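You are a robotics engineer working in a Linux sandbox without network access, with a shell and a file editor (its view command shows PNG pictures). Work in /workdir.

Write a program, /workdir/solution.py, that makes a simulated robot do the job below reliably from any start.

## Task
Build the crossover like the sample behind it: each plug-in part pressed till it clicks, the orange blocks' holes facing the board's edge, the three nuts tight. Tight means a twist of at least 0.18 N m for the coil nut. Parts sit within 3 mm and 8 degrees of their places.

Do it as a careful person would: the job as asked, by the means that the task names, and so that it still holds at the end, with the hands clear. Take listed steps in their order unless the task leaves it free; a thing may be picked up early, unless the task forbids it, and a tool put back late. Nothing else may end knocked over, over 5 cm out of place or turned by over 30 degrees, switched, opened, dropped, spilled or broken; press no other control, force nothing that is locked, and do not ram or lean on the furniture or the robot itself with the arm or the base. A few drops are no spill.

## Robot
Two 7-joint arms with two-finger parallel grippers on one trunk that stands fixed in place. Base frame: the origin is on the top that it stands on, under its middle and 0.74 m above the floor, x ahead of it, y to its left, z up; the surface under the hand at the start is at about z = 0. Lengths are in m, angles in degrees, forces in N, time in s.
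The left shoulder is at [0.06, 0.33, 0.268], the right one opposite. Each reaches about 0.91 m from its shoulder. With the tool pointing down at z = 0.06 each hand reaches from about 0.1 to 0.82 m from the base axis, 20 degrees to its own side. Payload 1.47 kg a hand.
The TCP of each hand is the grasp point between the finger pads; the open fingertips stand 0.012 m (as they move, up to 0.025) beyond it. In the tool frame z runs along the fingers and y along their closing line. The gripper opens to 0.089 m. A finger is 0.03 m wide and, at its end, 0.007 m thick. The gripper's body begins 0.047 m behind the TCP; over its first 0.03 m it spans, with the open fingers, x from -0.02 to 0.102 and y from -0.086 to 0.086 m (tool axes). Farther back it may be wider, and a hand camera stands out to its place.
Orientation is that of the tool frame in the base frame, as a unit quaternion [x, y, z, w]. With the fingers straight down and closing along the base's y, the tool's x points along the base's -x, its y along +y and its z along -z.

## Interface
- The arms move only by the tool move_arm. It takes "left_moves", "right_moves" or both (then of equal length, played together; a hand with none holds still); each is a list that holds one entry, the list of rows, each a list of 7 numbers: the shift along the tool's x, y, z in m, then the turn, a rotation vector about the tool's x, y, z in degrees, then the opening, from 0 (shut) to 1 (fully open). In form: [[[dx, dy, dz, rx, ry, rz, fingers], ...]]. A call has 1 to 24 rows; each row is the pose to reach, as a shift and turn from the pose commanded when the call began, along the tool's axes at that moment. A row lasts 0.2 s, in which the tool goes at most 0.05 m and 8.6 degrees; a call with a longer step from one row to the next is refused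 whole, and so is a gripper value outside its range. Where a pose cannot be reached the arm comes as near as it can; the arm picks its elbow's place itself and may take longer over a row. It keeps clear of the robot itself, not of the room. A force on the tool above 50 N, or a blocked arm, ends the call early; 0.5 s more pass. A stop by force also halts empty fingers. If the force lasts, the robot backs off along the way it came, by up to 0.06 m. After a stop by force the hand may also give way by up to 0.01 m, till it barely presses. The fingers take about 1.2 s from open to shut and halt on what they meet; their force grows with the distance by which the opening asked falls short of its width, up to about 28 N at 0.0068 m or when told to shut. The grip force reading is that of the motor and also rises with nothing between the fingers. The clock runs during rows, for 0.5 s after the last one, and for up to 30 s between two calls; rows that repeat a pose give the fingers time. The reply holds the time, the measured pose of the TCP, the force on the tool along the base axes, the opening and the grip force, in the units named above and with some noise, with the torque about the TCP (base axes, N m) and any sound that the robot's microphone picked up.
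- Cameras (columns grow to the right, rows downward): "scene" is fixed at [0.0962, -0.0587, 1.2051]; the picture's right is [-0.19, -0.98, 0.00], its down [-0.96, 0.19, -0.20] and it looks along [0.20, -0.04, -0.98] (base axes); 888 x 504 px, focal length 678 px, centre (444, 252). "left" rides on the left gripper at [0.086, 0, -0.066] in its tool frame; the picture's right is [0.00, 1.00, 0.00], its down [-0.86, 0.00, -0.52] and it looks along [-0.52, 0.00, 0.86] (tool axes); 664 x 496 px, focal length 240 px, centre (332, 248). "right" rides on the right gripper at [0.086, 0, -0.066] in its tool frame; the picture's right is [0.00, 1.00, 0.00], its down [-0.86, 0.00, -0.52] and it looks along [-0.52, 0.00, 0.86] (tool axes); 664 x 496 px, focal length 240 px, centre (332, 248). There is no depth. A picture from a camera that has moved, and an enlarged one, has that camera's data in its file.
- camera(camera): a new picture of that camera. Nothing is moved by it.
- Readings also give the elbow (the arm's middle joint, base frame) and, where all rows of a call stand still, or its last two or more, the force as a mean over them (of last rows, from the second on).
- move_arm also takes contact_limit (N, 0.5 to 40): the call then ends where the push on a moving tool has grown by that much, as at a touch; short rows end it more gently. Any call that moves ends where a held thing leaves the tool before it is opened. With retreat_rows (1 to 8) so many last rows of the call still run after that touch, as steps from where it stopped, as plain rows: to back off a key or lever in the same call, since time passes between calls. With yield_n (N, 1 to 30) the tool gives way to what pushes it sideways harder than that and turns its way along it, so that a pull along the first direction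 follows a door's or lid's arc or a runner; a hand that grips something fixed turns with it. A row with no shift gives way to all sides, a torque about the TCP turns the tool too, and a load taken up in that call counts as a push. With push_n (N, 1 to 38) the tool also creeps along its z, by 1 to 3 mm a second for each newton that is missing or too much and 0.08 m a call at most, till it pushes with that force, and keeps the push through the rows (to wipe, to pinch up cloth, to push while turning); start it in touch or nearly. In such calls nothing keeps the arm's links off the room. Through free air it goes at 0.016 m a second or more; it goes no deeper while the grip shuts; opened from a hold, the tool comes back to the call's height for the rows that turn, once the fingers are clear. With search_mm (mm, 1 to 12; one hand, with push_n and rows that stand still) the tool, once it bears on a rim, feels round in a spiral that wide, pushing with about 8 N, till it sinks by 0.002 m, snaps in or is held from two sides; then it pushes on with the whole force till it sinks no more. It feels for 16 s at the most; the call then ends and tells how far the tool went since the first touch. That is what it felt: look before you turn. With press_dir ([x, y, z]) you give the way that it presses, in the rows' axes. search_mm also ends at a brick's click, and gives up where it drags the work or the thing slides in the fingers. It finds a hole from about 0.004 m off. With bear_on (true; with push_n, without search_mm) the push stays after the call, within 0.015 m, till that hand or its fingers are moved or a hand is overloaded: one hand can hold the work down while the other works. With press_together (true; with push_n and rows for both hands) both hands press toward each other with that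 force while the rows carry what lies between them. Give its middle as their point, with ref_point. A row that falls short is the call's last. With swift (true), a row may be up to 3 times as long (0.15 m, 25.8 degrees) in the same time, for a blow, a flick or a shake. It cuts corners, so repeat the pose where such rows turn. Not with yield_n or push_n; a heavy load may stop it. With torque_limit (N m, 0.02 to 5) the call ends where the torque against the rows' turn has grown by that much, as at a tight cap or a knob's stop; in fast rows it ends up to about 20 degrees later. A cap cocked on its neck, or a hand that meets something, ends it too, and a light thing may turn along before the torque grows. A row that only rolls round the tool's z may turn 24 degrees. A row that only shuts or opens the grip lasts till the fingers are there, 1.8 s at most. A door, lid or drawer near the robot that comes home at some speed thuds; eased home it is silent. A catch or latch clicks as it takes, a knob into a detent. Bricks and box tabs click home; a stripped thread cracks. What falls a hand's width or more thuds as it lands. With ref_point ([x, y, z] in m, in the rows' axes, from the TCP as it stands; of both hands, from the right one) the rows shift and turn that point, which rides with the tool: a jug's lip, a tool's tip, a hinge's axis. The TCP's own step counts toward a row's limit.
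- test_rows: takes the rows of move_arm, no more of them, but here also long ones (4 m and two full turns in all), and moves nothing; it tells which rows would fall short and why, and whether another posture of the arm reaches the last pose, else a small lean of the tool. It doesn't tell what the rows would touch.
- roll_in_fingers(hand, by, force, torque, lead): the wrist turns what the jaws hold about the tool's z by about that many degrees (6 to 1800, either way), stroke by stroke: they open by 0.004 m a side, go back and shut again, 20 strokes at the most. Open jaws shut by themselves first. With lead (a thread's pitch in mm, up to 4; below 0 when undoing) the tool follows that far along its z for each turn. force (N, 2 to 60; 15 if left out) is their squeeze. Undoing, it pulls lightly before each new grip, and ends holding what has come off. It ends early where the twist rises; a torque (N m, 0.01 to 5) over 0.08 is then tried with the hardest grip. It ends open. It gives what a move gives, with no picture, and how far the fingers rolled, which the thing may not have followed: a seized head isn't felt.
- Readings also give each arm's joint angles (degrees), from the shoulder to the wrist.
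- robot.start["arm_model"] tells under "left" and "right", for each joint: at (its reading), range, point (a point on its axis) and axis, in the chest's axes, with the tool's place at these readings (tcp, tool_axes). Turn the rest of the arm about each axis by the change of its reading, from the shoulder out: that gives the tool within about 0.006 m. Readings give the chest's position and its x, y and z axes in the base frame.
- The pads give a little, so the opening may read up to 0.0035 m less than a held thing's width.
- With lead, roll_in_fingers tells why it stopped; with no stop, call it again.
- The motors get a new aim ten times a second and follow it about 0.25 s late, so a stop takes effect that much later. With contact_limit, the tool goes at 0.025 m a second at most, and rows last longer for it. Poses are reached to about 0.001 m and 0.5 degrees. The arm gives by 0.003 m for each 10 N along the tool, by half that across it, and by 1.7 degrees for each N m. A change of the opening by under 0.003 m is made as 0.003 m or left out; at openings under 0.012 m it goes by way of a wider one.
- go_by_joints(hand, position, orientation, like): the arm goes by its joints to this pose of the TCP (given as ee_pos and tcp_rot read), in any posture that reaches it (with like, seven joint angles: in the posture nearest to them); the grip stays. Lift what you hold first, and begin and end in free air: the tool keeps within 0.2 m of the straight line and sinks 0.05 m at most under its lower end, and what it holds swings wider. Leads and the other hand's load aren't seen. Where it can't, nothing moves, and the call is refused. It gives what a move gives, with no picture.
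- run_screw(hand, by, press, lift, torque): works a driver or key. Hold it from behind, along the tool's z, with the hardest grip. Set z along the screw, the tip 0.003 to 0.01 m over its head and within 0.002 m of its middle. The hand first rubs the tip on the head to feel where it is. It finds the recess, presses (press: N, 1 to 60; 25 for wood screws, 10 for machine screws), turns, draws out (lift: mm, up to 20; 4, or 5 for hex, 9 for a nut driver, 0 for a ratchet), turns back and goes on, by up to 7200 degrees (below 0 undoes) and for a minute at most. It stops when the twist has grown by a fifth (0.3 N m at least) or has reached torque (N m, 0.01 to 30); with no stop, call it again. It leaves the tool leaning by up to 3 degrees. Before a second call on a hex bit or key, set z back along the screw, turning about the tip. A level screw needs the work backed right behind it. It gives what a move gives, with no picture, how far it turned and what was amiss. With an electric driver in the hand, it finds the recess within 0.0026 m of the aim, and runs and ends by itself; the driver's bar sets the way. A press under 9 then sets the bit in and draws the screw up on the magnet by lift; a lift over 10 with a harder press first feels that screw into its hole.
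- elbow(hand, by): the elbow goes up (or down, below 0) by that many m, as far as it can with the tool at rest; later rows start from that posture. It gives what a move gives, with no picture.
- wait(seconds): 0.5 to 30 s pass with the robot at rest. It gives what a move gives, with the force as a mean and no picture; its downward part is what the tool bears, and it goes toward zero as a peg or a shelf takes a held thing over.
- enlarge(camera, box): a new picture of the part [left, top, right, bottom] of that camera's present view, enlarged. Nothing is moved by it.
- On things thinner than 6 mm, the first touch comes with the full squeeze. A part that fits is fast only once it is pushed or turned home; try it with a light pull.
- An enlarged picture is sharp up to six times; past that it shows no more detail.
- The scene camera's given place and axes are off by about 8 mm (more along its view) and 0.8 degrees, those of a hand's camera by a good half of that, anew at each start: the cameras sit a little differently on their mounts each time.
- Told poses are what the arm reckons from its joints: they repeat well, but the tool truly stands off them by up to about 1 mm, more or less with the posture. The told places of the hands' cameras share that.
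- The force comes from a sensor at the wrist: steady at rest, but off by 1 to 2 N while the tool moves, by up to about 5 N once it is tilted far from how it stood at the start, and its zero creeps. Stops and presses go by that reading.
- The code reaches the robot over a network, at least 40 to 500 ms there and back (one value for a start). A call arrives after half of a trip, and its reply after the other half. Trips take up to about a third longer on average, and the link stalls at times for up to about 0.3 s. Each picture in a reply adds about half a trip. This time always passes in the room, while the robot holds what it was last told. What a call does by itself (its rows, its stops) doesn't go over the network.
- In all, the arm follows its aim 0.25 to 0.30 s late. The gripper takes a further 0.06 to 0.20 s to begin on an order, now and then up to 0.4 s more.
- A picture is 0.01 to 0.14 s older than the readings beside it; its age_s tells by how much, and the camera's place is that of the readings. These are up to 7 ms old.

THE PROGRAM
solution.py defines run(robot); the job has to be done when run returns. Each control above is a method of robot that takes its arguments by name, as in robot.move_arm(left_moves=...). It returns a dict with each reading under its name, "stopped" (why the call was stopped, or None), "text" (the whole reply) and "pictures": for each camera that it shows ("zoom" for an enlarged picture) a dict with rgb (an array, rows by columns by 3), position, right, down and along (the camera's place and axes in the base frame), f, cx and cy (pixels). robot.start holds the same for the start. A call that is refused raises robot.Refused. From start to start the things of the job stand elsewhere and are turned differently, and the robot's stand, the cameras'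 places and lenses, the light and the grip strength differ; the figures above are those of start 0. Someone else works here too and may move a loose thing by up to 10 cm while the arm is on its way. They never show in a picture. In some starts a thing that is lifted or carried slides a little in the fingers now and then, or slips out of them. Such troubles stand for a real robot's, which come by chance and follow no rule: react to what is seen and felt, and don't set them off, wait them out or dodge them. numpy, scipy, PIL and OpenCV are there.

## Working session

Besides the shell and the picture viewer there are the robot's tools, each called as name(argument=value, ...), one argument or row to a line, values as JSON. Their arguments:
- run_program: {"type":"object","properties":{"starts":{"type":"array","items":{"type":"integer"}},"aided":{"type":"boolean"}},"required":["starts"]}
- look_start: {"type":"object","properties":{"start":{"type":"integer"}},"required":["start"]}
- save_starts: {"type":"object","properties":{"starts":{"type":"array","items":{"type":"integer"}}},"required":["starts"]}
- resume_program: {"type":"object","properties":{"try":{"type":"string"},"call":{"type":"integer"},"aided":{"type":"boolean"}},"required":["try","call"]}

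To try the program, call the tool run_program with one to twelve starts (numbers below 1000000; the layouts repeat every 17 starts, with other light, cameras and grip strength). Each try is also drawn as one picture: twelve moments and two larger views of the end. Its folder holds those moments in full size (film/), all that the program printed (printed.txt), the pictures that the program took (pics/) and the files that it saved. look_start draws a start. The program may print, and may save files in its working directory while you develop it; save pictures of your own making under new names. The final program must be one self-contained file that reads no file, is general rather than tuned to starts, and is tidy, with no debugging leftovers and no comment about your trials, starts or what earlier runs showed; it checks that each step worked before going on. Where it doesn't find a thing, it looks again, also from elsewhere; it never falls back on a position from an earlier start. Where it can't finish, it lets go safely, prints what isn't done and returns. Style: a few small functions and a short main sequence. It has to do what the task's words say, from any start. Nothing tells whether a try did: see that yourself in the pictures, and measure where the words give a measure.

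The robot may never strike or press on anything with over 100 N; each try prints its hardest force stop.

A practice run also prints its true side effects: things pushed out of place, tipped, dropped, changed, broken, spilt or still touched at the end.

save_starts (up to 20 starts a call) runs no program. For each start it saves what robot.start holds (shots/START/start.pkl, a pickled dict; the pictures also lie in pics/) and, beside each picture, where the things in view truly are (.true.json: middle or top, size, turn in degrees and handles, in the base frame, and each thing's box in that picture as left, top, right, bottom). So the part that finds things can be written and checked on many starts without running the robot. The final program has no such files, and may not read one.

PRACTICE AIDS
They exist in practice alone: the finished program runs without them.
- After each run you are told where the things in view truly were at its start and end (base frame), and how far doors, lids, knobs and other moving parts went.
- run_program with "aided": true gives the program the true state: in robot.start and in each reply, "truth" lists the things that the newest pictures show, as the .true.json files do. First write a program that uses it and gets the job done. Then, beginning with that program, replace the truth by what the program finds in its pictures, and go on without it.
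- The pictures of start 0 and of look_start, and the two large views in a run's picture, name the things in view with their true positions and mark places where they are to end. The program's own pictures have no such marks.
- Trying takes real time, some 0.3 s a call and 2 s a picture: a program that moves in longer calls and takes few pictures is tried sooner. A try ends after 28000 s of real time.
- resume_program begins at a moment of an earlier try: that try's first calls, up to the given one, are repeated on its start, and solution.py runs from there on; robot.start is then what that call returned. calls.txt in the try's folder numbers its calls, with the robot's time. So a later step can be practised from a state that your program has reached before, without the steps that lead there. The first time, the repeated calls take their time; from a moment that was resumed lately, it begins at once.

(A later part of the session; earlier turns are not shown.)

View /workdir/runs/002_start1/pics/000_scene.png

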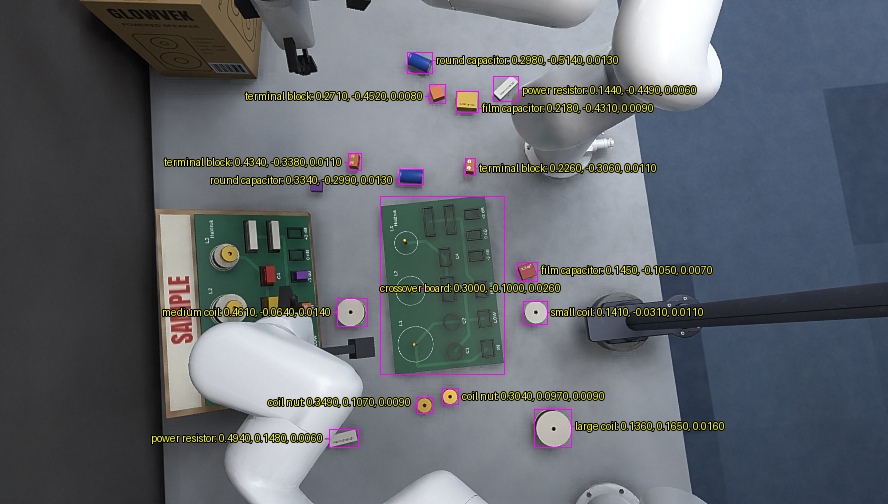

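```bash
cd /workdir; mkdir -p dev view; cat > dev/summ.py <<'E'
import json,pickle,numpy as np,cv2
ims=[]
for s in range(17):
    d=pickle.load(open(f'shots/{s}/start.pkl','rb'))
    T={}
    for c in ['scene','left','right']:
        for t in json.load(open(f'shots/{s}/pics/000_{c}.true.json'))['things']:
            T[(t['name'],tuple(t['centre']))]=t
    p=d['pictures']['scene']
    print('start',s,'cam',p['position'],p['along'],p['f'],p['rgb'].shape,'hand f',d['pictures']['left']['f'],d['pictures']['left']['rgb'].shape,'chest',d['chest position'], len(T))
    for k,t in sorted(T.items()): print('   ',t['name'],t['centre'],t['size'],t['yaw'],t['tilt'],t['foot_top_z'], [k for k in t if k not in('name','centre','size','yaw','tilt','foot_top_z','box')])
    ims.append(cv2.resize(p['rgb'][:,:,::-1],(888,504)))
for k in range(0,17,6):
    a=ims[k:k+6]
    while len(a)<6:a.append(a[0]*0)
    cv2.imwrite(f'view/scenes{k//6}.png',np.vstack([np.hstack(a[i:i+2]) for i in (0,2,4)]))
E
python3 dev/summ.py
```

```text
start 0 cam [ 0.0962 -0.0587  1.2051] [ 0.2011 -0.0397 -0.9788] 677.7 (504, 888, 3) hand f 239.7 (496, 664, 3) chest [0.0002, -0.0, 0.2682] 16
    coil nut [0.272, 0.158, 0.009] [0.026, 0.026, 0.017] -109.0 0 [0.0, 0.017] []
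    coil nut [0.372, 0.061, 0.009] [0.026, 0.026, 0.017] -75.0 0 [0.0, 0.017] []
    coil nut [0.401, 0.27, 0.009] [0.026, 0.026, 0.017] -167.0 0 [0.0, 0.017] []
    crossover board [0.253, -0.121, 0.026] [0.3, 0.19, 0.052] -89.0 0 [0.0, 0.052] []
    film capacitor [0.371, -0.349, 0.009] [0.038, 0.018, 0.031] 159.0 90 [0.0, 0.018] []
    film capacitor [0.423, -0.497, 0.007] [0.027, 0.014, 0.025] -168.0 90 [0.0, 0.014] []
    large coil [0.107, -0.129, 0.016] [0.058, 0.058, 0.032] -177.0 0 [0.0, 0.032] []
    level link [0.349, -0.585, 0.007] [0.013, 0.021, 0.021] -33.0 90 [0.0, 0.013] []
    medium coil [0.178, 0.098, 0.014] [0.048, 0.048, 0.027] 33.0 0 [0.0, 0.027] []
    power resistor [0.153, -0.379, 0.006] [0.048, 0.012, 0.019] -31.0 90 [0.0, 0.012] []
    power resistor [0.429, 0.182, 0.006] [0.048, 0.012, 0.019] -16.0 90 [0.0, 0.012] []
    round capacitor [0.339, -0.521, 0.013] [0.025, 0.025, 0.042] 37.0 90 [0.0, 0.025] []
    small coil [0.165, 0.265, 0.011] [0.038, 0.038, 0.022] 178.0 0 [0.0, 0.022] []
    terminal block [0.107, -0.243, 0.011] [0.024, 0.016, 0.022] -88.0 0 [0.0, 0.022] []
    terminal block [0.278, -0.323, 0.011] [0.024, 0.016, 0.022] -101.0 0 [0.0, 0.022] []
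    terminal block [0.295, -0.366, 0.008] [0.024, 0.016, 0.022] -167.0 90 [0.0, 0.016] []
start 1 cam [ 0.2939 -0.0063  1.0632] [-0.0132 -0.1385 -0.9903] 598.3 (504, 888, 3) hand f 239.7 (496, 664, 3) chest [0.0001, -0.0001, 0.268] 16
    coil nut [0.304, 0.097, 0.009] [0.026, 0.026, 0.017] -6.0 0 [0.0, 0.017] []
    coil nut [0.349, 0.107, 0.009] [0.026, 0.026, 0.017] -78.0 0 [0.0, 0.017] []
    coil nut [0.472, 0.046, 0.009] [0.026, 0.026, 0.017] 90.0 0 [0.0, 0.017] []
    crossover board [0.3, -0.1, 0.026] [0.3, 0.19, 0.052] -90.0 0 [0.0, 0.052] []
    film capacitor [0.145, -0.105, 0.007] [0.027, 0.014, 0.025] 14.0 90 [0.0, 0.014] []
    film capacitor [0.218, -0.431, 0.009] [0.038, 0.018, 0.031] 170.0 90 [0.0, 0.018] []
    large coil [0.136, 0.165, 0.016] [0.058, 0.058, 0.032] -169.0 0 [0.0, 0.032] []
    medium coil [0.461, -0.064, 0.014] [0.048, 0.048, 0.027] -72.0 0 [0.0, 0.027] []
    power resistor [0.144, -0.449, 0.006] [0.048, 0.012, 0.019] -141.0 90 [0.0, 0.012] []
    power resistor [0.494, 0.148, 0.006] [0.048, 0.012, 0.019] -172.0 90 [0.0, 0.012] []
    round capacitor [0.298, -0.514, 0.013] [0.025, 0.025, 0.042] -31.0 90 [0.0, 0.025] []
    round capacitor [0.334, -0.299, 0.013] [0.025, 0.025, 0.042] -10.0 90 [0.0, 0.025] []
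    small coil [0.141, -0.031, 0.011] [0.038, 0.038, 0.022] 171.0 0 [0.0, 0.022] []
    terminal block [0.226, -0.306, 0.011] [0.024, 0.016, 0.022] -102.0 0 [0.0, 0.022] []
    terminal block [0.271, -0.452, 0.008] [0.024, 0.016, 0.022] -76.0 90 [0.0, 0.016] []
    terminal block [0.434, -0.338, 0.011] [0.024, 0.016, 0.022] -103.0 0 [0.0, 0.022] []
start 2 cam [ 0.3895 -0.247   1.1267] [-0.0237  0.0824 -0.9963] 416.5 (504, 888, 3) hand f 239.7 (496, 664, 3) chest [-0.0002, -0.0001, 0.268] 16
    coil nut [0.352, -0.002, 0.009] [0.026, 0.026, 0.017] -114.0 0 [0.0, 0.017] []
    coil nut [0.406, -0.001, 0.009] [0.026, 0.026, 0.017] -15.0 0 [0.0, 0.017] []
    coil nut [0.418, 0.072, 0.009] [0.026, 0.026, 0.017] -176.0 0 [0.0, 0.017] []
    crossover board [0.3, -0.2, 0.026] [0.3, 0.19, 0.052] -90.0 0 [0.0, 0.052] []
    film capacitor [0.492, -0.529, 0.009] [0.038, 0.018, 0.031] 43.0 90 [0.0, 0.018] []
    film capacitor [0.52, -0.42, 0.007] [0.027, 0.014, 0.025] -166.0 90 [0.0, 0.014] []
    large coil [0.324, 0.221, 0.016] [0.058, 0.058, 0.032] 96.0 0 [0.0, 0.032] []
    medium coil [0.285, 0.05, 0.014] [0.048, 0.048, 0.027] 26.0 0 [0.0, 0.027] []
    power resistor [0.153, 0.043, 0.006] [0.048, 0.012, 0.019] 146.0 90 [0.0, 0.012] []
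    power resistor [0.426, -0.456, 0.006] [0.048, 0.012, 0.019] -132.0 90 [0.0, 0.012] []
    round capacitor [0.104, -0.506, 0.013] [0.025, 0.025, 0.042] -50.0 90 [0.0, 0.025] []
    round capacitor [0.158, -0.168, 0.013] [0.025, 0.025, 0.042] -137.0 90 [0.0, 0.025] []
    small coil [0.601, 0.125, 0.011] [0.038, 0.038, 0.022] 54.0 0 [0.0, 0.022] []
    terminal block [0.243, -0.47, 0.008] [0.024, 0.016, 0.022] -144.0 90 [0.0, 0.016] []
    terminal block [0.272, -0.55, 0.011] [0.024, 0.016, 0.022] -42.0 0 [0.0, 0.022] []
    terminal block [0.358, -0.409, 0.008] [0.024, 0.016, 0.022] -28.0 90 [0.0, 0.016] []
start 3 cam [0.2704 0.0428 1.146 ] [ 0.076   0.0763 -0.9942] 580.5 (504, 888, 3) hand f 239.7 (496, 664, 3) chest [-0.0, -0.0001, 0.268] 16
    coil nut [0.36, 0.358, 0.009] [0.026, 0.026, 0.017] -122.0 0 [0.0, 0.017] []
    coil nut [0.444, 0.186, 0.009] [0.026, 0.026, 0.017] -53.0 0 [0.0, 0.017] []
    coil nut [0.488, 0.269, 0.009] [0.026, 0.026, 0.017] -128.0 0 [0.0, 0.017] []
    crossover board [0.266, 0.026, 0.026] [0.3, 0.19, 0.052] -84.0 0 [0.0, 0.052] []
    film capacitor [0.28, -0.265, 0.009] [0.038, 0.018, 0.031] 125.0 90 [0.0, 0.018] []
    film capacitor [0.432, -0.203, 0.007] [0.027, 0.014, 0.025] 167.0 90 [0.0, 0.014] []
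    large coil [0.228, 0.37, 0.016] [0.058, 0.058, 0.032] 76.0 0 [0.0, 0.032] []
    level link [0.465, -0.446, 0.007] [0.013, 0.021, 0.021] 94.0 90 [0.0, 0.013] []
    medium coil [0.047, 0.2, 0.014] [0.048, 0.048, 0.027] 34.0 0 [0.0, 0.027] []
    power resistor [0.353, 0.484, 0.006] [0.048, 0.012, 0.019] -103.0 90 [0.0, 0.012] []
    round capacitor [0.098, -0.073, 0.013] [0.025, 0.025, 0.042] -109.0 90 [0.0, 0.025] []
    round capacitor [0.39, -0.265, 0.013] [0.025, 0.025, 0.042] -104.0 90 [0.0, 0.025] []
    small coil [0.548, 0.19, 0.011] [0.038, 0.038, 0.022] 64.0 0 [0.0, 0.022] []
    terminal block [0.143, -0.177, 0.011] [0.024, 0.016, 0.022] -93.0 0 [0.0, 0.022] []
    terminal block [0.34, -0.29, 0.011] [0.024, 0.016, 0.022] -74.0 0 [0.0, 0.022] []
    terminal block [0.452, -0.289, 0.011] [0.024, 0.016, 0.022] -95.0 0 [0.0, 0.022] []
start 4 cam [ 0.0229 -0.0833  1.0829] [ 0.2927 -0.0174 -0.956 ] 529.2 (504, 888, 3) hand f 239.7 (496, 664, 3) chest [0.0, -0.0001, 0.2681] 16
    coil nut [0.35, 0.155, 0.009] [0.026, 0.026, 0.017] -71.0 0 [0.0, 0.017] []
    coil nut [0.373, 0.203, 0.009] [0.026, 0.026, 0.017] 89.0 0 [0.0, 0.017] []
    coil nut [0.417, 0.073, 0.009] [0.026, 0.026, 0.017] -116.0 0 [0.0, 0.017] []
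    crossover board [0.273, -0.123, 0.026] [0.3, 0.19, 0.052] -92.0 0 [0.0, 0.052] []
    film capacitor [0.32, -0.587, 0.007] [0.027, 0.014, 0.025] -169.0 90 [0.0, 0.014] []
    film capacitor [0.46, -0.15, 0.009] [0.038, 0.018, 0.031] 84.0 90 [0.0, 0.018] []
    large coil [0.175, 0.216, 0.016] [0.058, 0.058, 0.032] -42.0 0 [0.0, 0.032] []
    medium coil [0.391, 0.361, 0.014] [0.048, 0.048, 0.027] -5.0 0 [0.0, 0.027] []
    power resistor [0.142, -0.389, 0.006] [0.048, 0.012, 0.019] -78.0 90 [0.0, 0.012] []
    power resistor [0.428, 0.004, 0.006] [0.048, 0.012, 0.019] -120.0 90 [0.0, 0.012] []
    round capacitor [0.409, -0.218, 0.013] [0.025, 0.025, 0.042] -73.0 90 [0.0, 0.025] []
    round capacitor [0.428, -0.078, 0.013] [0.025, 0.025, 0.042] -44.0 90 [0.0, 0.025] []
    small coil [0.222, 0.132, 0.011] [0.038, 0.038, 0.022] 97.0 0 [0.0, 0.022] []
    terminal block [0.191, -0.367, 0.008] [0.024, 0.016, 0.022] 81.0 90 [0.0, 0.016] []
    terminal block [0.208, -0.323, 0.011] [0.024, 0.016, 0.022] -66.0 0 [0.0, 0.022] []
    terminal block [0.295, -0.374, 0.008] [0.024, 0.016, 0.022] -150.0 90 [0.0, 0.016] []
start 5 cam [0.5782 0.751  1.3864] [-0.1472 -0.2855 -0.947 ] 681.3 (504, 888, 3) hand f 239.7 (496, 664, 3) chest [-0.0001, -0.0001, 0.2679] 16
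    coil nut [0.325, 0.498, 0.009] [0.026, 0.026, 0.017] 120.0 0 [0.0, 0.017] []
    coil nut [0.436, 0.759, 0.009] [0.026, 0.026, 0.017] 164.0 0 [0.0, 0.017] []
    coil nut [0.448, 0.545, 0.009] [0.026, 0.026, 0.017] -58.0 0 [0.0, 0.017] []
    crossover board [0.3, 0.3, 0.026] [0.3, 0.19, 0.052] -90.0 0 [0.0, 0.052] []
    film capacitor [0.329, 0.1, 0.007] [0.027, 0.014, 0.025] 5.0 90 [0.0, 0.014] []
    film capacitor [0.519, -0.005, 0.009] [0.038, 0.018, 0.031] 177.0 90 [0.0, 0.018] []
    large coil [0.61, 0.549, 0.016] [0.058, 0.058, 0.032] 138.0 0 [0.0, 0.032] []
    medium coil [0.324, 0.694, 0.014] [0.048, 0.048, 0.027] 98.0 0 [0.0, 0.027] []
    power resistor [0.396, 0.627, 0.006] [0.048, 0.012, 0.019] -132.0 90 [0.0, 0.012] []
    power resistor [0.424, 0.017, 0.006] [0.048, 0.012, 0.019] -162.0 90 [0.0, 0.012] []
    round capacitor [0.128, 0.233, 0.013] [0.025, 0.025, 0.042] -74.0 90 [0.0, 0.025] []
    round capacitor [0.37, -0.104, 0.013] [0.025, 0.025, 0.042] 151.0 90 [0.0, 0.025] []
    small coil [0.134, 0.52, 0.011] [0.038, 0.038, 0.022] 130.0 0 [0.0, 0.022] []
    terminal block [0.161, 0.002, 0.011] [0.024, 0.016, 0.022] -103.0 0 [0.0, 0.022] []
    terminal block [0.169, 0.076, 0.011] [0.024, 0.016, 0.022] -103.0 0 [0.0, 0.022] []
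    terminal block [0.313, -0.011, 0.011] [0.024, 0.016, 0.022] -103.0 0 [0.0, 0.022] []
start 6 cam [-0.3024 -0.0697  1.4391] [ 0.3712 -0.0051 -0.9285] 692.4 (504, 888, 3) hand f 239.7 (496, 664, 3) chest [0.0001, -0.0, 0.268] 16
    coil nut [0.328, 0.093, 0.009] [0.026, 0.026, 0.017] 51.0 0 [0.0, 0.017] []
    coil nut [0.348, 0.271, 0.009] [0.026, 0.026, 0.017] -86.0 0 [0.0, 0.017] []
    coil nut [0.5, 0.146, 0.009] [0.026, 0.026, 0.017] -129.0 0 [0.0, 0.017] []
    crossover board [0.263, -0.093, 0.026] [0.3, 0.19, 0.052] -170.0 0 [0.0, 0.052] []
    film capacitor [0.44, -0.302, 0.009] [0.038, 0.018, 0.031] -1.0 90 [0.0, 0.018] []
    film capacitor [0.506, -0.384, 0.007] [0.027, 0.014, 0.025] 64.0 90 [0.0, 0.014] []
    large coil [0.603, 0.138, 0.016] [0.058, 0.058, 0.032] 66.0 0 [0.0, 0.032] []
    medium coil [0.332, 0.183, 0.014] [0.048, 0.048, 0.027] 165.0 0 [0.0, 0.027] []
    power resistor [0.229, 0.143, 0.006] [0.048, 0.012, 0.019] 172.0 90 [0.0, 0.012] []
    power resistor [0.372, -0.539, 0.006] [0.048, 0.012, 0.019] 15.0 90 [0.0, 0.012] []
    round capacitor [0.233, -0.253, 0.013] [0.025, 0.025, 0.042] -15.0 90 [0.0, 0.025] []
    round capacitor [0.372, -0.251, 0.013] [0.025, 0.025, 0.042] 100.0 90 [0.0, 0.025] []
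    small coil [0.077, 0.206, 0.011] [0.038, 0.038, 0.022] 13.0 0 [0.0, 0.022] []
    terminal block [0.307, -0.262, 0.011] [0.024, 0.016, 0.022] -122.0 0 [0.0, 0.022] []
    terminal block [0.347, -0.349, 0.008] [0.024, 0.016, 0.022] 142.0 90 [0.0, 0.016] []
    terminal block [0.406, -0.393, 0.011] [0.024, 0.016, 0.022] -114.0 0 [0.0, 0.022] []
start 7 cam [0.063  0.457  1.3912] [ 0.1618 -0.219  -0.9622] 687.2 (504, 888, 3) hand f 239.7 (496, 664, 3) chest [-0.0, 0.0001, 0.268] 16
    coil nut [0.339, 0.421, 0.009] [0.026, 0.026, 0.017] -111.0 0 [0.0, 0.017] []
    coil nut [0.357, 0.338, 0.009] [0.026, 0.026, 0.017] 84.0 0 [0.0, 0.017] []
    coil nut [0.409, 0.301, 0.009] [0.026, 0.026, 0.017] -126.0 0 [0.0, 0.017] []
    crossover board [0.293, 0.099, 0.026] [0.3, 0.19, 0.052] -91.0 0 [0.0, 0.052] []
    film capacitor [0.252, -0.315, 0.007] [0.027, 0.014, 0.025] 131.0 90 [0.0, 0.014] []
    film capacitor [0.384, -0.151, 0.009] [0.038, 0.018, 0.031] 6.0 90 [0.0, 0.018] []
    large coil [0.365, 0.546, 0.016] [0.058, 0.058, 0.032] 112.0 0 [0.0, 0.032] []
    medium coil [0.11, 0.446, 0.014] [0.048, 0.048, 0.027] -58.0 0 [0.0, 0.027] []
    power resistor [0.477, 0.252, 0.006] [0.048, 0.012, 0.019] -146.0 90 [0.0, 0.012] []
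    power resistor [0.578, -0.249, 0.006] [0.048, 0.012, 0.019] 91.0 90 [0.0, 0.012] []
    round capacitor [0.122, -0.192, 0.013] [0.025, 0.025, 0.042] -64.0 90 [0.0, 0.025] []
    round capacitor [0.538, -0.11, 0.013] [0.025, 0.025, 0.042] -131.0 90 [0.0, 0.025] []
    small coil [0.289, 0.349, 0.011] [0.038, 0.038, 0.022] -66.0 0 [0.0, 0.022] []
    terminal block [0.195, -0.198, 0.011] [0.024, 0.016, 0.022] -85.0 0 [0.0, 0.022] []
    terminal block [0.302, -0.084, 0.011] [0.024, 0.016, 0.022] -116.0 0 [0.0, 0.022] []
    terminal block [0.355, -0.102, 0.008] [0.024, 0.016, 0.022] 124.0 90 [0.0, 0.016] []
start 8 cam [ 0.0683 -0.0494  1.1838] [ 0.2484 -0.0064 -0.9686] 645.6 (504, 888, 3) hand f 239.7 (496, 664, 3) chest [-0.0, -0.0001, 0.2679] 16
    coil nut [0.413, 0.151, 0.009] [0.026, 0.026, 0.017] -84.0 0 [0.0, 0.017] []
    coil nut [0.435, -0.007, 0.009] [0.026, 0.026, 0.017] 69.0 0 [0.0, 0.017] []
    coil nut [0.456, 0.272, 0.009] [0.026, 0.026, 0.017] 91.0 0 [0.0, 0.017] []
    crossover board [0.281, -0.053, 0.026] [0.3, 0.19, 0.052] -92.0 0 [0.0, 0.052] []
    film capacitor [0.215, -0.52, 0.007] [0.027, 0.014, 0.025] 14.0 90 [0.0, 0.014] []
    film capacitor [0.477, -0.212, 0.009] [0.038, 0.018, 0.031] -159.0 90 [0.0, 0.018] []
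    large coil [0.063, 0.114, 0.016] [0.058, 0.058, 0.032] -144.0 0 [0.0, 0.032] []
    medium coil [0.334, 0.225, 0.014] [0.048, 0.048, 0.027] 14.0 0 [0.0, 0.027] []
    power resistor [0.178, -0.283, 0.006] [0.048, 0.012, 0.019] -17.0 90 [0.0, 0.012] []
    power resistor [0.417, -0.081, 0.006] [0.048, 0.012, 0.019] 108.0 90 [0.0, 0.012] []
    round capacitor [0.165, -0.447, 0.013] [0.025, 0.025, 0.042] -81.0 90 [0.0, 0.025] []
    round capacitor [0.264, -0.559, 0.013] [0.025, 0.025, 0.042] -99.0 90 [0.0, 0.025] []
    small coil [0.272, 0.35, 0.011] [0.038, 0.038, 0.022] 4.0 0 [0.0, 0.022] []
    terminal block [0.259, -0.273, 0.008] [0.024, 0.016, 0.022] -27.0 90 [0.0, 0.016] []
    terminal block [0.277, -0.46, 0.011] [0.024, 0.016, 0.022] -88.0 0 [0.0, 0.022] []
    terminal block [0.383, -0.312, 0.011] [0.024, 0.016, 0.022] -142.0 0 [0.0, 0.022] []
start 9 cam [ 0.1215 -0.0694  1.1739] [ 0.1492 -0.0265 -0.9884] 518.4 (504, 888, 3) hand f 239.7 (496, 664, 3) chest [0.0, -0.0001, 0.2682] 16
    coil nut [0.291, 0.102, 0.009] [0.026, 0.026, 0.017] 73.0 0 [0.0, 0.017] []
    coil nut [0.339, 0.139, 0.009] [0.026, 0.026, 0.017] -18.0 0 [0.0, 0.017] []
    coil nut [0.46, 0.088, 0.009] [0.026, 0.026, 0.017] 10.0 0 [0.0, 0.017] []
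    crossover board [0.3, -0.1, 0.026] [0.3, 0.19, 0.052] -90.0 0 [0.0, 0.052] []
    film capacitor [0.359, -0.531, 0.007] [0.027, 0.014, 0.025] -57.0 90 [0.0, 0.014] []
    film capacitor [0.411, -0.316, 0.009] [0.038, 0.018, 0.031] 123.0 90 [0.0, 0.018] []
    large coil [0.136, -0.107, 0.016] [0.058, 0.058, 0.032] 165.0 0 [0.0, 0.032] []
    medium coil [0.397, 0.337, 0.014] [0.048, 0.048, 0.027] -66.0 0 [0.0, 0.027] []
    power resistor [0.188, 0.101, 0.006] [0.048, 0.012, 0.019] -156.0 90 [0.0, 0.012] []
    power resistor [0.411, -0.424, 0.006] [0.048, 0.012, 0.019] -58.0 90 [0.0, 0.012] []
    round capacitor [0.428, -0.507, 0.013] [0.025, 0.025, 0.042] 157.0 90 [0.0, 0.025] []
    round capacitor [0.448, -0.078, 0.013] [0.025, 0.025, 0.042] -24.0 90 [0.0, 0.025] []
    small coil [0.159, 0.214, 0.011] [0.038, 0.038, 0.022] 161.0 0 [0.0, 0.022] []
    terminal block [0.256, -0.323, 0.011] [0.024, 0.016, 0.022] -110.0 0 [0.0, 0.022] []
    terminal block [0.274, -0.47, 0.008] [0.024, 0.016, 0.022] -69.0 90 [0.0, 0.016] []
    terminal block [0.358, -0.341, 0.011] [0.024, 0.016, 0.022] -102.0 0 [0.0, 0.022] []
start 10 cam [ 0.3448 -0.1308  1.4926] [-0.0405  0.1106 -0.993 ] 646.4 (504, 888, 3) hand f 239.7 (496, 664, 3) chest [0.0001, 0.0, 0.268] 16
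    coil nut [0.316, 0.281, 0.009] [0.026, 0.026, 0.017] -7.0 0 [0.0, 0.017] []
    coil nut [0.318, 0.356, 0.009] [0.026, 0.026, 0.017] -122.0 0 [0.0, 0.017] []
    coil nut [0.422, 0.302, 0.009] [0.026, 0.026, 0.017] 41.0 0 [0.0, 0.017] []
    crossover board [0.308, 0.036, 0.026] [0.3, 0.19, 0.052] 97.0 0 [0.0, 0.052] []
    film capacitor [0.129, -0.029, 0.009] [0.038, 0.018, 0.031] 63.0 90 [0.0, 0.018] []
    film capacitor [0.426, -0.357, 0.007] [0.027, 0.014, 0.025] 23.0 90 [0.0, 0.014] []
    large coil [0.189, 0.39, 0.016] [0.058, 0.058, 0.032] -83.0 0 [0.0, 0.032] []
    medium coil [0.09, 0.189, 0.014] [0.048, 0.048, 0.027] 151.0 0 [0.0, 0.027] []
    power resistor [0.38, -0.285, 0.006] [0.048, 0.012, 0.019] -33.0 90 [0.0, 0.012] []
    power resistor [0.42, 0.361, 0.006] [0.048, 0.012, 0.019] 5.0 90 [0.0, 0.012] []
    round capacitor [0.246, -0.237, 0.013] [0.025, 0.025, 0.042] -85.0 90 [0.0, 0.025] []
    round capacitor [0.574, -0.265, 0.013] [0.025, 0.025, 0.042] -96.0 90 [0.0, 0.025] []
    small coil [0.494, 0.458, 0.011] [0.038, 0.038, 0.022] -163.0 0 [0.0, 0.022] []
    terminal block [0.159, -0.159, 0.011] [0.024, 0.016, 0.022] -99.0 0 [0.0, 0.022] []
    terminal block [0.293, -0.341, 0.011] [0.024, 0.016, 0.022] -32.0 0 [0.0, 0.022] []
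    terminal block [0.349, -0.159, 0.008] [0.024, 0.016, 0.022] -58.0 90 [0.0, 0.016] []
start 11 cam [ 0.451  -0.2516  1.1607] [-0.1605 -0.0351 -0.9864] 537.5 (504, 888, 3) hand f 239.7 (496, 664, 3) chest [0.0001, 0.0, 0.2682] 16
    coil nut [0.414, -0.13, 0.009] [0.026, 0.026, 0.017] -179.0 0 [0.0, 0.017] []
    coil nut [0.477, -0.011, 0.009] [0.026, 0.026, 0.017] -65.0 0 [0.0, 0.017] []
    coil nut [0.557, 0.052, 0.009] [0.026, 0.026, 0.017] -62.0 0 [0.0, 0.017] []
    crossover board [0.26, -0.272, 0.026] [0.3, 0.19, 0.052] -101.0 0 [0.0, 0.052] []
    film capacitor [0.384, -0.502, 0.007] [0.027, 0.014, 0.025] -109.0 90 [0.0, 0.014] []
    film capacitor [0.519, -0.516, 0.009] [0.038, 0.018, 0.031] 145.0 90 [0.0, 0.018] []
    large coil [0.187, 0.077, 0.016] [0.058, 0.058, 0.032] -79.0 0 [0.0, 0.032] []
    medium coil [0.244, -0.028, 0.014] [0.048, 0.048, 0.027] -161.0 0 [0.0, 0.027] []
    power resistor [0.118, -0.055, 0.006] [0.048, 0.012, 0.019] -104.0 90 [0.0, 0.012] []
    power resistor [0.494, -0.71, 0.006] [0.048, 0.012, 0.019] 129.0 90 [0.0, 0.012] []
    round capacitor [0.397, -0.63, 0.013] [0.025, 0.025, 0.042] 20.0 90 [0.0, 0.025] []
    round capacitor [0.563, -0.631, 0.013] [0.025, 0.025, 0.042] -33.0 90 [0.0, 0.025] []
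    small coil [0.514, -0.071, 0.011] [0.038, 0.038, 0.022] -62.0 0 [0.0, 0.022] []
    terminal block [0.145, -0.602, 0.008] [0.024, 0.016, 0.022] 174.0 90 [0.0, 0.016] []
    terminal block [0.342, -0.485, 0.011] [0.024, 0.016, 0.022] -98.0 0 [0.0, 0.022] []
    terminal block [0.418, -0.551, 0.011] [0.024, 0.016, 0.022] -144.0 0 [0.0, 0.022] []
start 12 cam [-0.0509 -0.0049  1.0534] [ 0.3502 -0.0182 -0.9365] 565.5 (504, 888, 3) hand f 239.7 (496, 664, 3) chest [0.0001, 0.0001, 0.2681] 16
    coil nut [0.306, 0.298, 0.009] [0.026, 0.026, 0.017] -125.0 0 [0.0, 0.017] []
    coil nut [0.426, 0.39, 0.009] [0.026, 0.026, 0.017] -34.0 0 [0.0, 0.017] []
    coil nut [0.465, 0.226, 0.009] [0.026, 0.026, 0.017] -75.0 0 [0.0, 0.017] []
    crossover board [0.264, 0.021, 0.026] [0.3, 0.19, 0.052] -86.0 0 [0.0, 0.052] []
    film capacitor [0.062, -0.248, 0.007] [0.027, 0.014, 0.025] -31.0 90 [0.0, 0.014] []
    film capacitor [0.416, -0.174, 0.009] [0.038, 0.018, 0.031] -159.0 90 [0.0, 0.018] []
    large coil [0.188, 0.406, 0.016] [0.058, 0.058, 0.032] -76.0 0 [0.0, 0.032] []
    medium coil [0.615, 0.226, 0.014] [0.048, 0.048, 0.027] -176.0 0 [0.0, 0.027] []
    power resistor [0.22, 0.221, 0.006] [0.048, 0.012, 0.019] 149.0 90 [0.0, 0.012] []
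    power resistor [0.377, -0.339, 0.006] [0.048, 0.012, 0.019] -139.0 90 [0.0, 0.012] []
    round capacitor [0.193, -0.211, 0.013] [0.025, 0.025, 0.042] 44.0 90 [0.0, 0.025] []
    round capacitor [0.279, -0.449, 0.013] [0.025, 0.025, 0.042] -53.0 90 [0.0, 0.025] []
    small coil [0.369, 0.271, 0.011] [0.038, 0.038, 0.022] 74.0 0 [0.0, 0.022] []
    terminal block [0.269, -0.337, 0.008] [0.024, 0.016, 0.022] -50.0 90 [0.0, 0.016] []
    terminal block [0.32, -0.223, 0.011] [0.024, 0.016, 0.022] -120.0 0 [0.0, 0.022] []
    terminal block [0.342, -0.169, 0.008] [0.024, 0.016, 0.022] 119.0 90 [0.0, 0.016] []
start 13 cam [ 0.2074 -0.3191  1.1578] [ 0.0248  0.1024 -0.9944] 501.8 (504, 888, 3) hand f 239.7 (496, 664, 3) chest [-0.0, -0.0001, 0.2682] 16
    coil nut [0.412, 0.155, 0.009] [0.026, 0.026, 0.017] 174.0 0 [0.0, 0.017] []
    coil nut [0.433, -0.159, 0.009] [0.026, 0.026, 0.017] -111.0 0 [0.0, 0.017] []
    coil nut [0.555, -0.088, 0.009] [0.026, 0.026, 0.017] 92.0 0 [0.0, 0.017] []
    crossover board [0.266, -0.284, 0.026] [0.3, 0.19, 0.052] -95.0 0 [0.0, 0.052] []
    film capacitor [0.337, -0.659, 0.007] [0.027, 0.014, 0.025] 6.0 90 [0.0, 0.014] []
    film capacitor [0.408, -0.548, 0.009] [0.038, 0.018, 0.031] 23.0 90 [0.0, 0.018] []
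    large coil [0.527, -0.015, 0.016] [0.058, 0.058, 0.032] 13.0 0 [0.0, 0.032] []
    medium coil [0.266, 0.031, 0.014] [0.048, 0.048, 0.027] -38.0 0 [0.0, 0.027] []
    power resistor [0.068, -0.562, 0.006] [0.048, 0.012, 0.019] -154.0 90 [0.0, 0.012] []
    power resistor [0.105, -0.192, 0.006] [0.048, 0.012, 0.019] 134.0 90 [0.0, 0.012] []
    round capacitor [0.093, -0.435, 0.013] [0.025, 0.025, 0.042] -174.0 90 [0.0, 0.025] []
    round capacitor [0.423, -0.264, 0.013] [0.025, 0.025, 0.042] -130.0 90 [0.0, 0.025] []
    small coil [0.195, -0.004, 0.011] [0.038, 0.038, 0.022] 6.0 0 [0.0, 0.022] []
    terminal block [0.146, -0.482, 0.011] [0.024, 0.016, 0.022] -123.0 0 [0.0, 0.022] []
    terminal block [0.211, -0.64, 0.011] [0.024, 0.016, 0.022] -104.0 0 [0.0, 0.022] []
    terminal block [0.338, -0.543, 0.011] [0.024, 0.016, 0.022] -138.0 0 [0.0, 0.022] []
start 14 cam [ 0.3917 -0.249   1.1992] [-0.1293  0.1233 -0.9839] 515.5 (504, 888, 3) hand f 239.7 (496, 664, 3) chest [-0.0001, 0.0, 0.2679] 16
    coil nut [0.36, 0.215, 0.009] [0.026, 0.026, 0.017] -70.0 0 [0.0, 0.017] []
    coil nut [0.378, 0.134, 0.009] [0.026, 0.026, 0.017] -158.0 0 [0.0, 0.017] []
    coil nut [0.444, 0.167, 0.009] [0.026, 0.026, 0.017] -83.0 0 [0.0, 0.017] []
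    crossover board [0.247, -0.051, 0.026] [0.3, 0.19, 0.052] -89.0 0 [0.0, 0.052] []
    film capacitor [0.302, -0.519, 0.009] [0.038, 0.018, 0.031] -30.0 90 [0.0, 0.018] []
    film capacitor [0.324, -0.434, 0.007] [0.027, 0.014, 0.025] 32.0 90 [0.0, 0.014] []
    large coil [0.395, 0.363, 0.016] [0.058, 0.058, 0.032] -160.0 0 [0.0, 0.032] []
    medium coil [0.157, 0.161, 0.014] [0.048, 0.048, 0.027] 45.0 0 [0.0, 0.027] []
    power resistor [0.068, -0.08, 0.006] [0.048, 0.012, 0.019] -140.0 90 [0.0, 0.012] []
    power resistor [0.077, -0.259, 0.006] [0.048, 0.012, 0.019] 7.0 90 [0.0, 0.012] []
    round capacitor [0.196, -0.34, 0.013] [0.025, 0.025, 0.042] 102.0 90 [0.0, 0.025] []
    round capacitor [0.403, -0.109, 0.013] [0.025, 0.025, 0.042] -16.0 90 [0.0, 0.025] []
    small coil [0.411, 0.053, 0.011] [0.038, 0.038, 0.022] 54.0 0 [0.0, 0.022] []
    terminal block [0.107, -0.143, 0.008] [0.024, 0.016, 0.022] 148.0 90 [0.0, 0.016] []
    terminal block [0.242, -0.343, 0.011] [0.024, 0.016, 0.022] -94.0 0 [0.0, 0.022] []
    terminal block [0.322, -0.297, 0.011] [0.024, 0.016, 0.022] -33.0 0 [0.0, 0.022] []
start 15 cam [-0.1045  0.151   1.0608] [ 0.3279 -0.0814 -0.9412] 453.5 (504, 888, 3) hand f 239.7 (496, 664, 3) chest [-0.0, -0.0001, 0.2681] 16
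    coil nut [0.355, 0.304, 0.009] [0.026, 0.026, 0.017] -98.0 0 [0.0, 0.017] []
    coil nut [0.417, 0.373, 0.009] [0.026, 0.026, 0.017] -32.0 0 [0.0, 0.017] []
    coil nut [0.497, 0.385, 0.009] [0.026, 0.026, 0.017] 73.0 0 [0.0, 0.017] []
    crossover board [0.272, 0.083, 0.026] [0.3, 0.19, 0.052] -98.0 0 [0.0, 0.052] []
    film capacitor [0.319, -0.332, 0.009] [0.038, 0.018, 0.031] 51.0 90 [0.0, 0.018] []
    film capacitor [0.454, -0.248, 0.007] [0.027, 0.014, 0.025] -179.0 90 [0.0, 0.014] []
    large coil [0.296, 0.475, 0.016] [0.058, 0.058, 0.032] -115.0 0 [0.0, 0.032] []
    medium coil [0.564, 0.325, 0.014] [0.048, 0.048, 0.027] -54.0 0 [0.0, 0.027] []
    power resistor [0.506, -0.339, 0.006] [0.048, 0.012, 0.019] -89.0 90 [0.0, 0.012] []
    power resistor [0.547, 0.224, 0.006] [0.048, 0.012, 0.019] 163.0 90 [0.0, 0.012] []
    round capacitor [0.403, -0.201, 0.013] [0.025, 0.025, 0.042] 3.0 90 [0.0, 0.025] []
    round capacitor [0.429, 0.064, 0.013] [0.025, 0.025, 0.042] 110.0 90 [0.0, 0.025] []
    small coil [0.087, 0.226, 0.011] [0.038, 0.038, 0.022] -112.0 0 [0.0, 0.022] []
    terminal block [0.136, -0.208, 0.008] [0.024, 0.016, 0.022] -30.0 90 [0.0, 0.016] []
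    terminal block [0.327, -0.13, 0.011] [0.024, 0.016, 0.022] -66.0 0 [0.0, 0.022] []
    terminal block [0.449, -0.115, 0.008] [0.024, 0.016, 0.022] -155.0 90 [0.0, 0.016] []
start 16 cam [ 0.2375 -0.2554  1.0588] [ 0.0409  0.2175 -0.9752] 468.3 (504, 888, 3) hand f 239.7 (496, 664, 3) chest [0.0002, 0.0001, 0.2679] 16
    coil nut [0.366, 0.384, 0.009] [0.026, 0.026, 0.017] -110.0 0 [0.0, 0.017] []
    coil nut [0.472, 0.235, 0.009] [0.026, 0.026, 0.017] -50.0 0 [0.0, 0.017] []
    coil nut [0.481, 0.368, 0.009] [0.026, 0.026, 0.017] 44.0 0 [0.0, 0.017] []
    crossover board [0.223, -0.04, 0.026] [0.3, 0.19, 0.052] 175.0 0 [0.0, 0.052] []
    film capacitor [0.414, -0.31, 0.009] [0.038, 0.018, 0.031] -54.0 90 [0.0, 0.018] []
    film capacitor [0.434, -0.081, 0.007] [0.027, 0.014, 0.025] 133.0 90 [0.0, 0.014] []
    large coil [0.41, 0.118, 0.016] [0.058, 0.058, 0.032] -172.0 0 [0.0, 0.032] []
    medium coil [0.237, 0.297, 0.014] [0.048, 0.048, 0.027] -154.0 0 [0.0, 0.027] []
    power resistor [0.307, 0.104, 0.006] [0.048, 0.012, 0.019] -25.0 90 [0.0, 0.012] []
    power resistor [0.317, -0.454, 0.006] [0.048, 0.012, 0.019] 41.0 90 [0.0, 0.012] []
    round capacitor [0.189, -0.227, 0.013] [0.025, 0.025, 0.042] 77.0 90 [0.0, 0.025] []
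    round capacitor [0.35, -0.316, 0.013] [0.025, 0.025, 0.042] 134.0 90 [0.0, 0.025] []
    small coil [0.367, 0.296, 0.011] [0.038, 0.038, 0.022] 159.0 0 [0.0, 0.022] []
    terminal block [0.251, -0.209, 0.008] [0.024, 0.016, 0.022] -122.0 90 [0.0, 0.016] []
    terminal block [0.302, -0.196, 0.011] [0.024, 0.016, 0.022] -78.0 0 [0.0, 0.022] []
    terminal block [0.362, -0.256, 0.011] [0.024, 0.016, 0.022] -40.0 0 [0.0, 0.022] []
```

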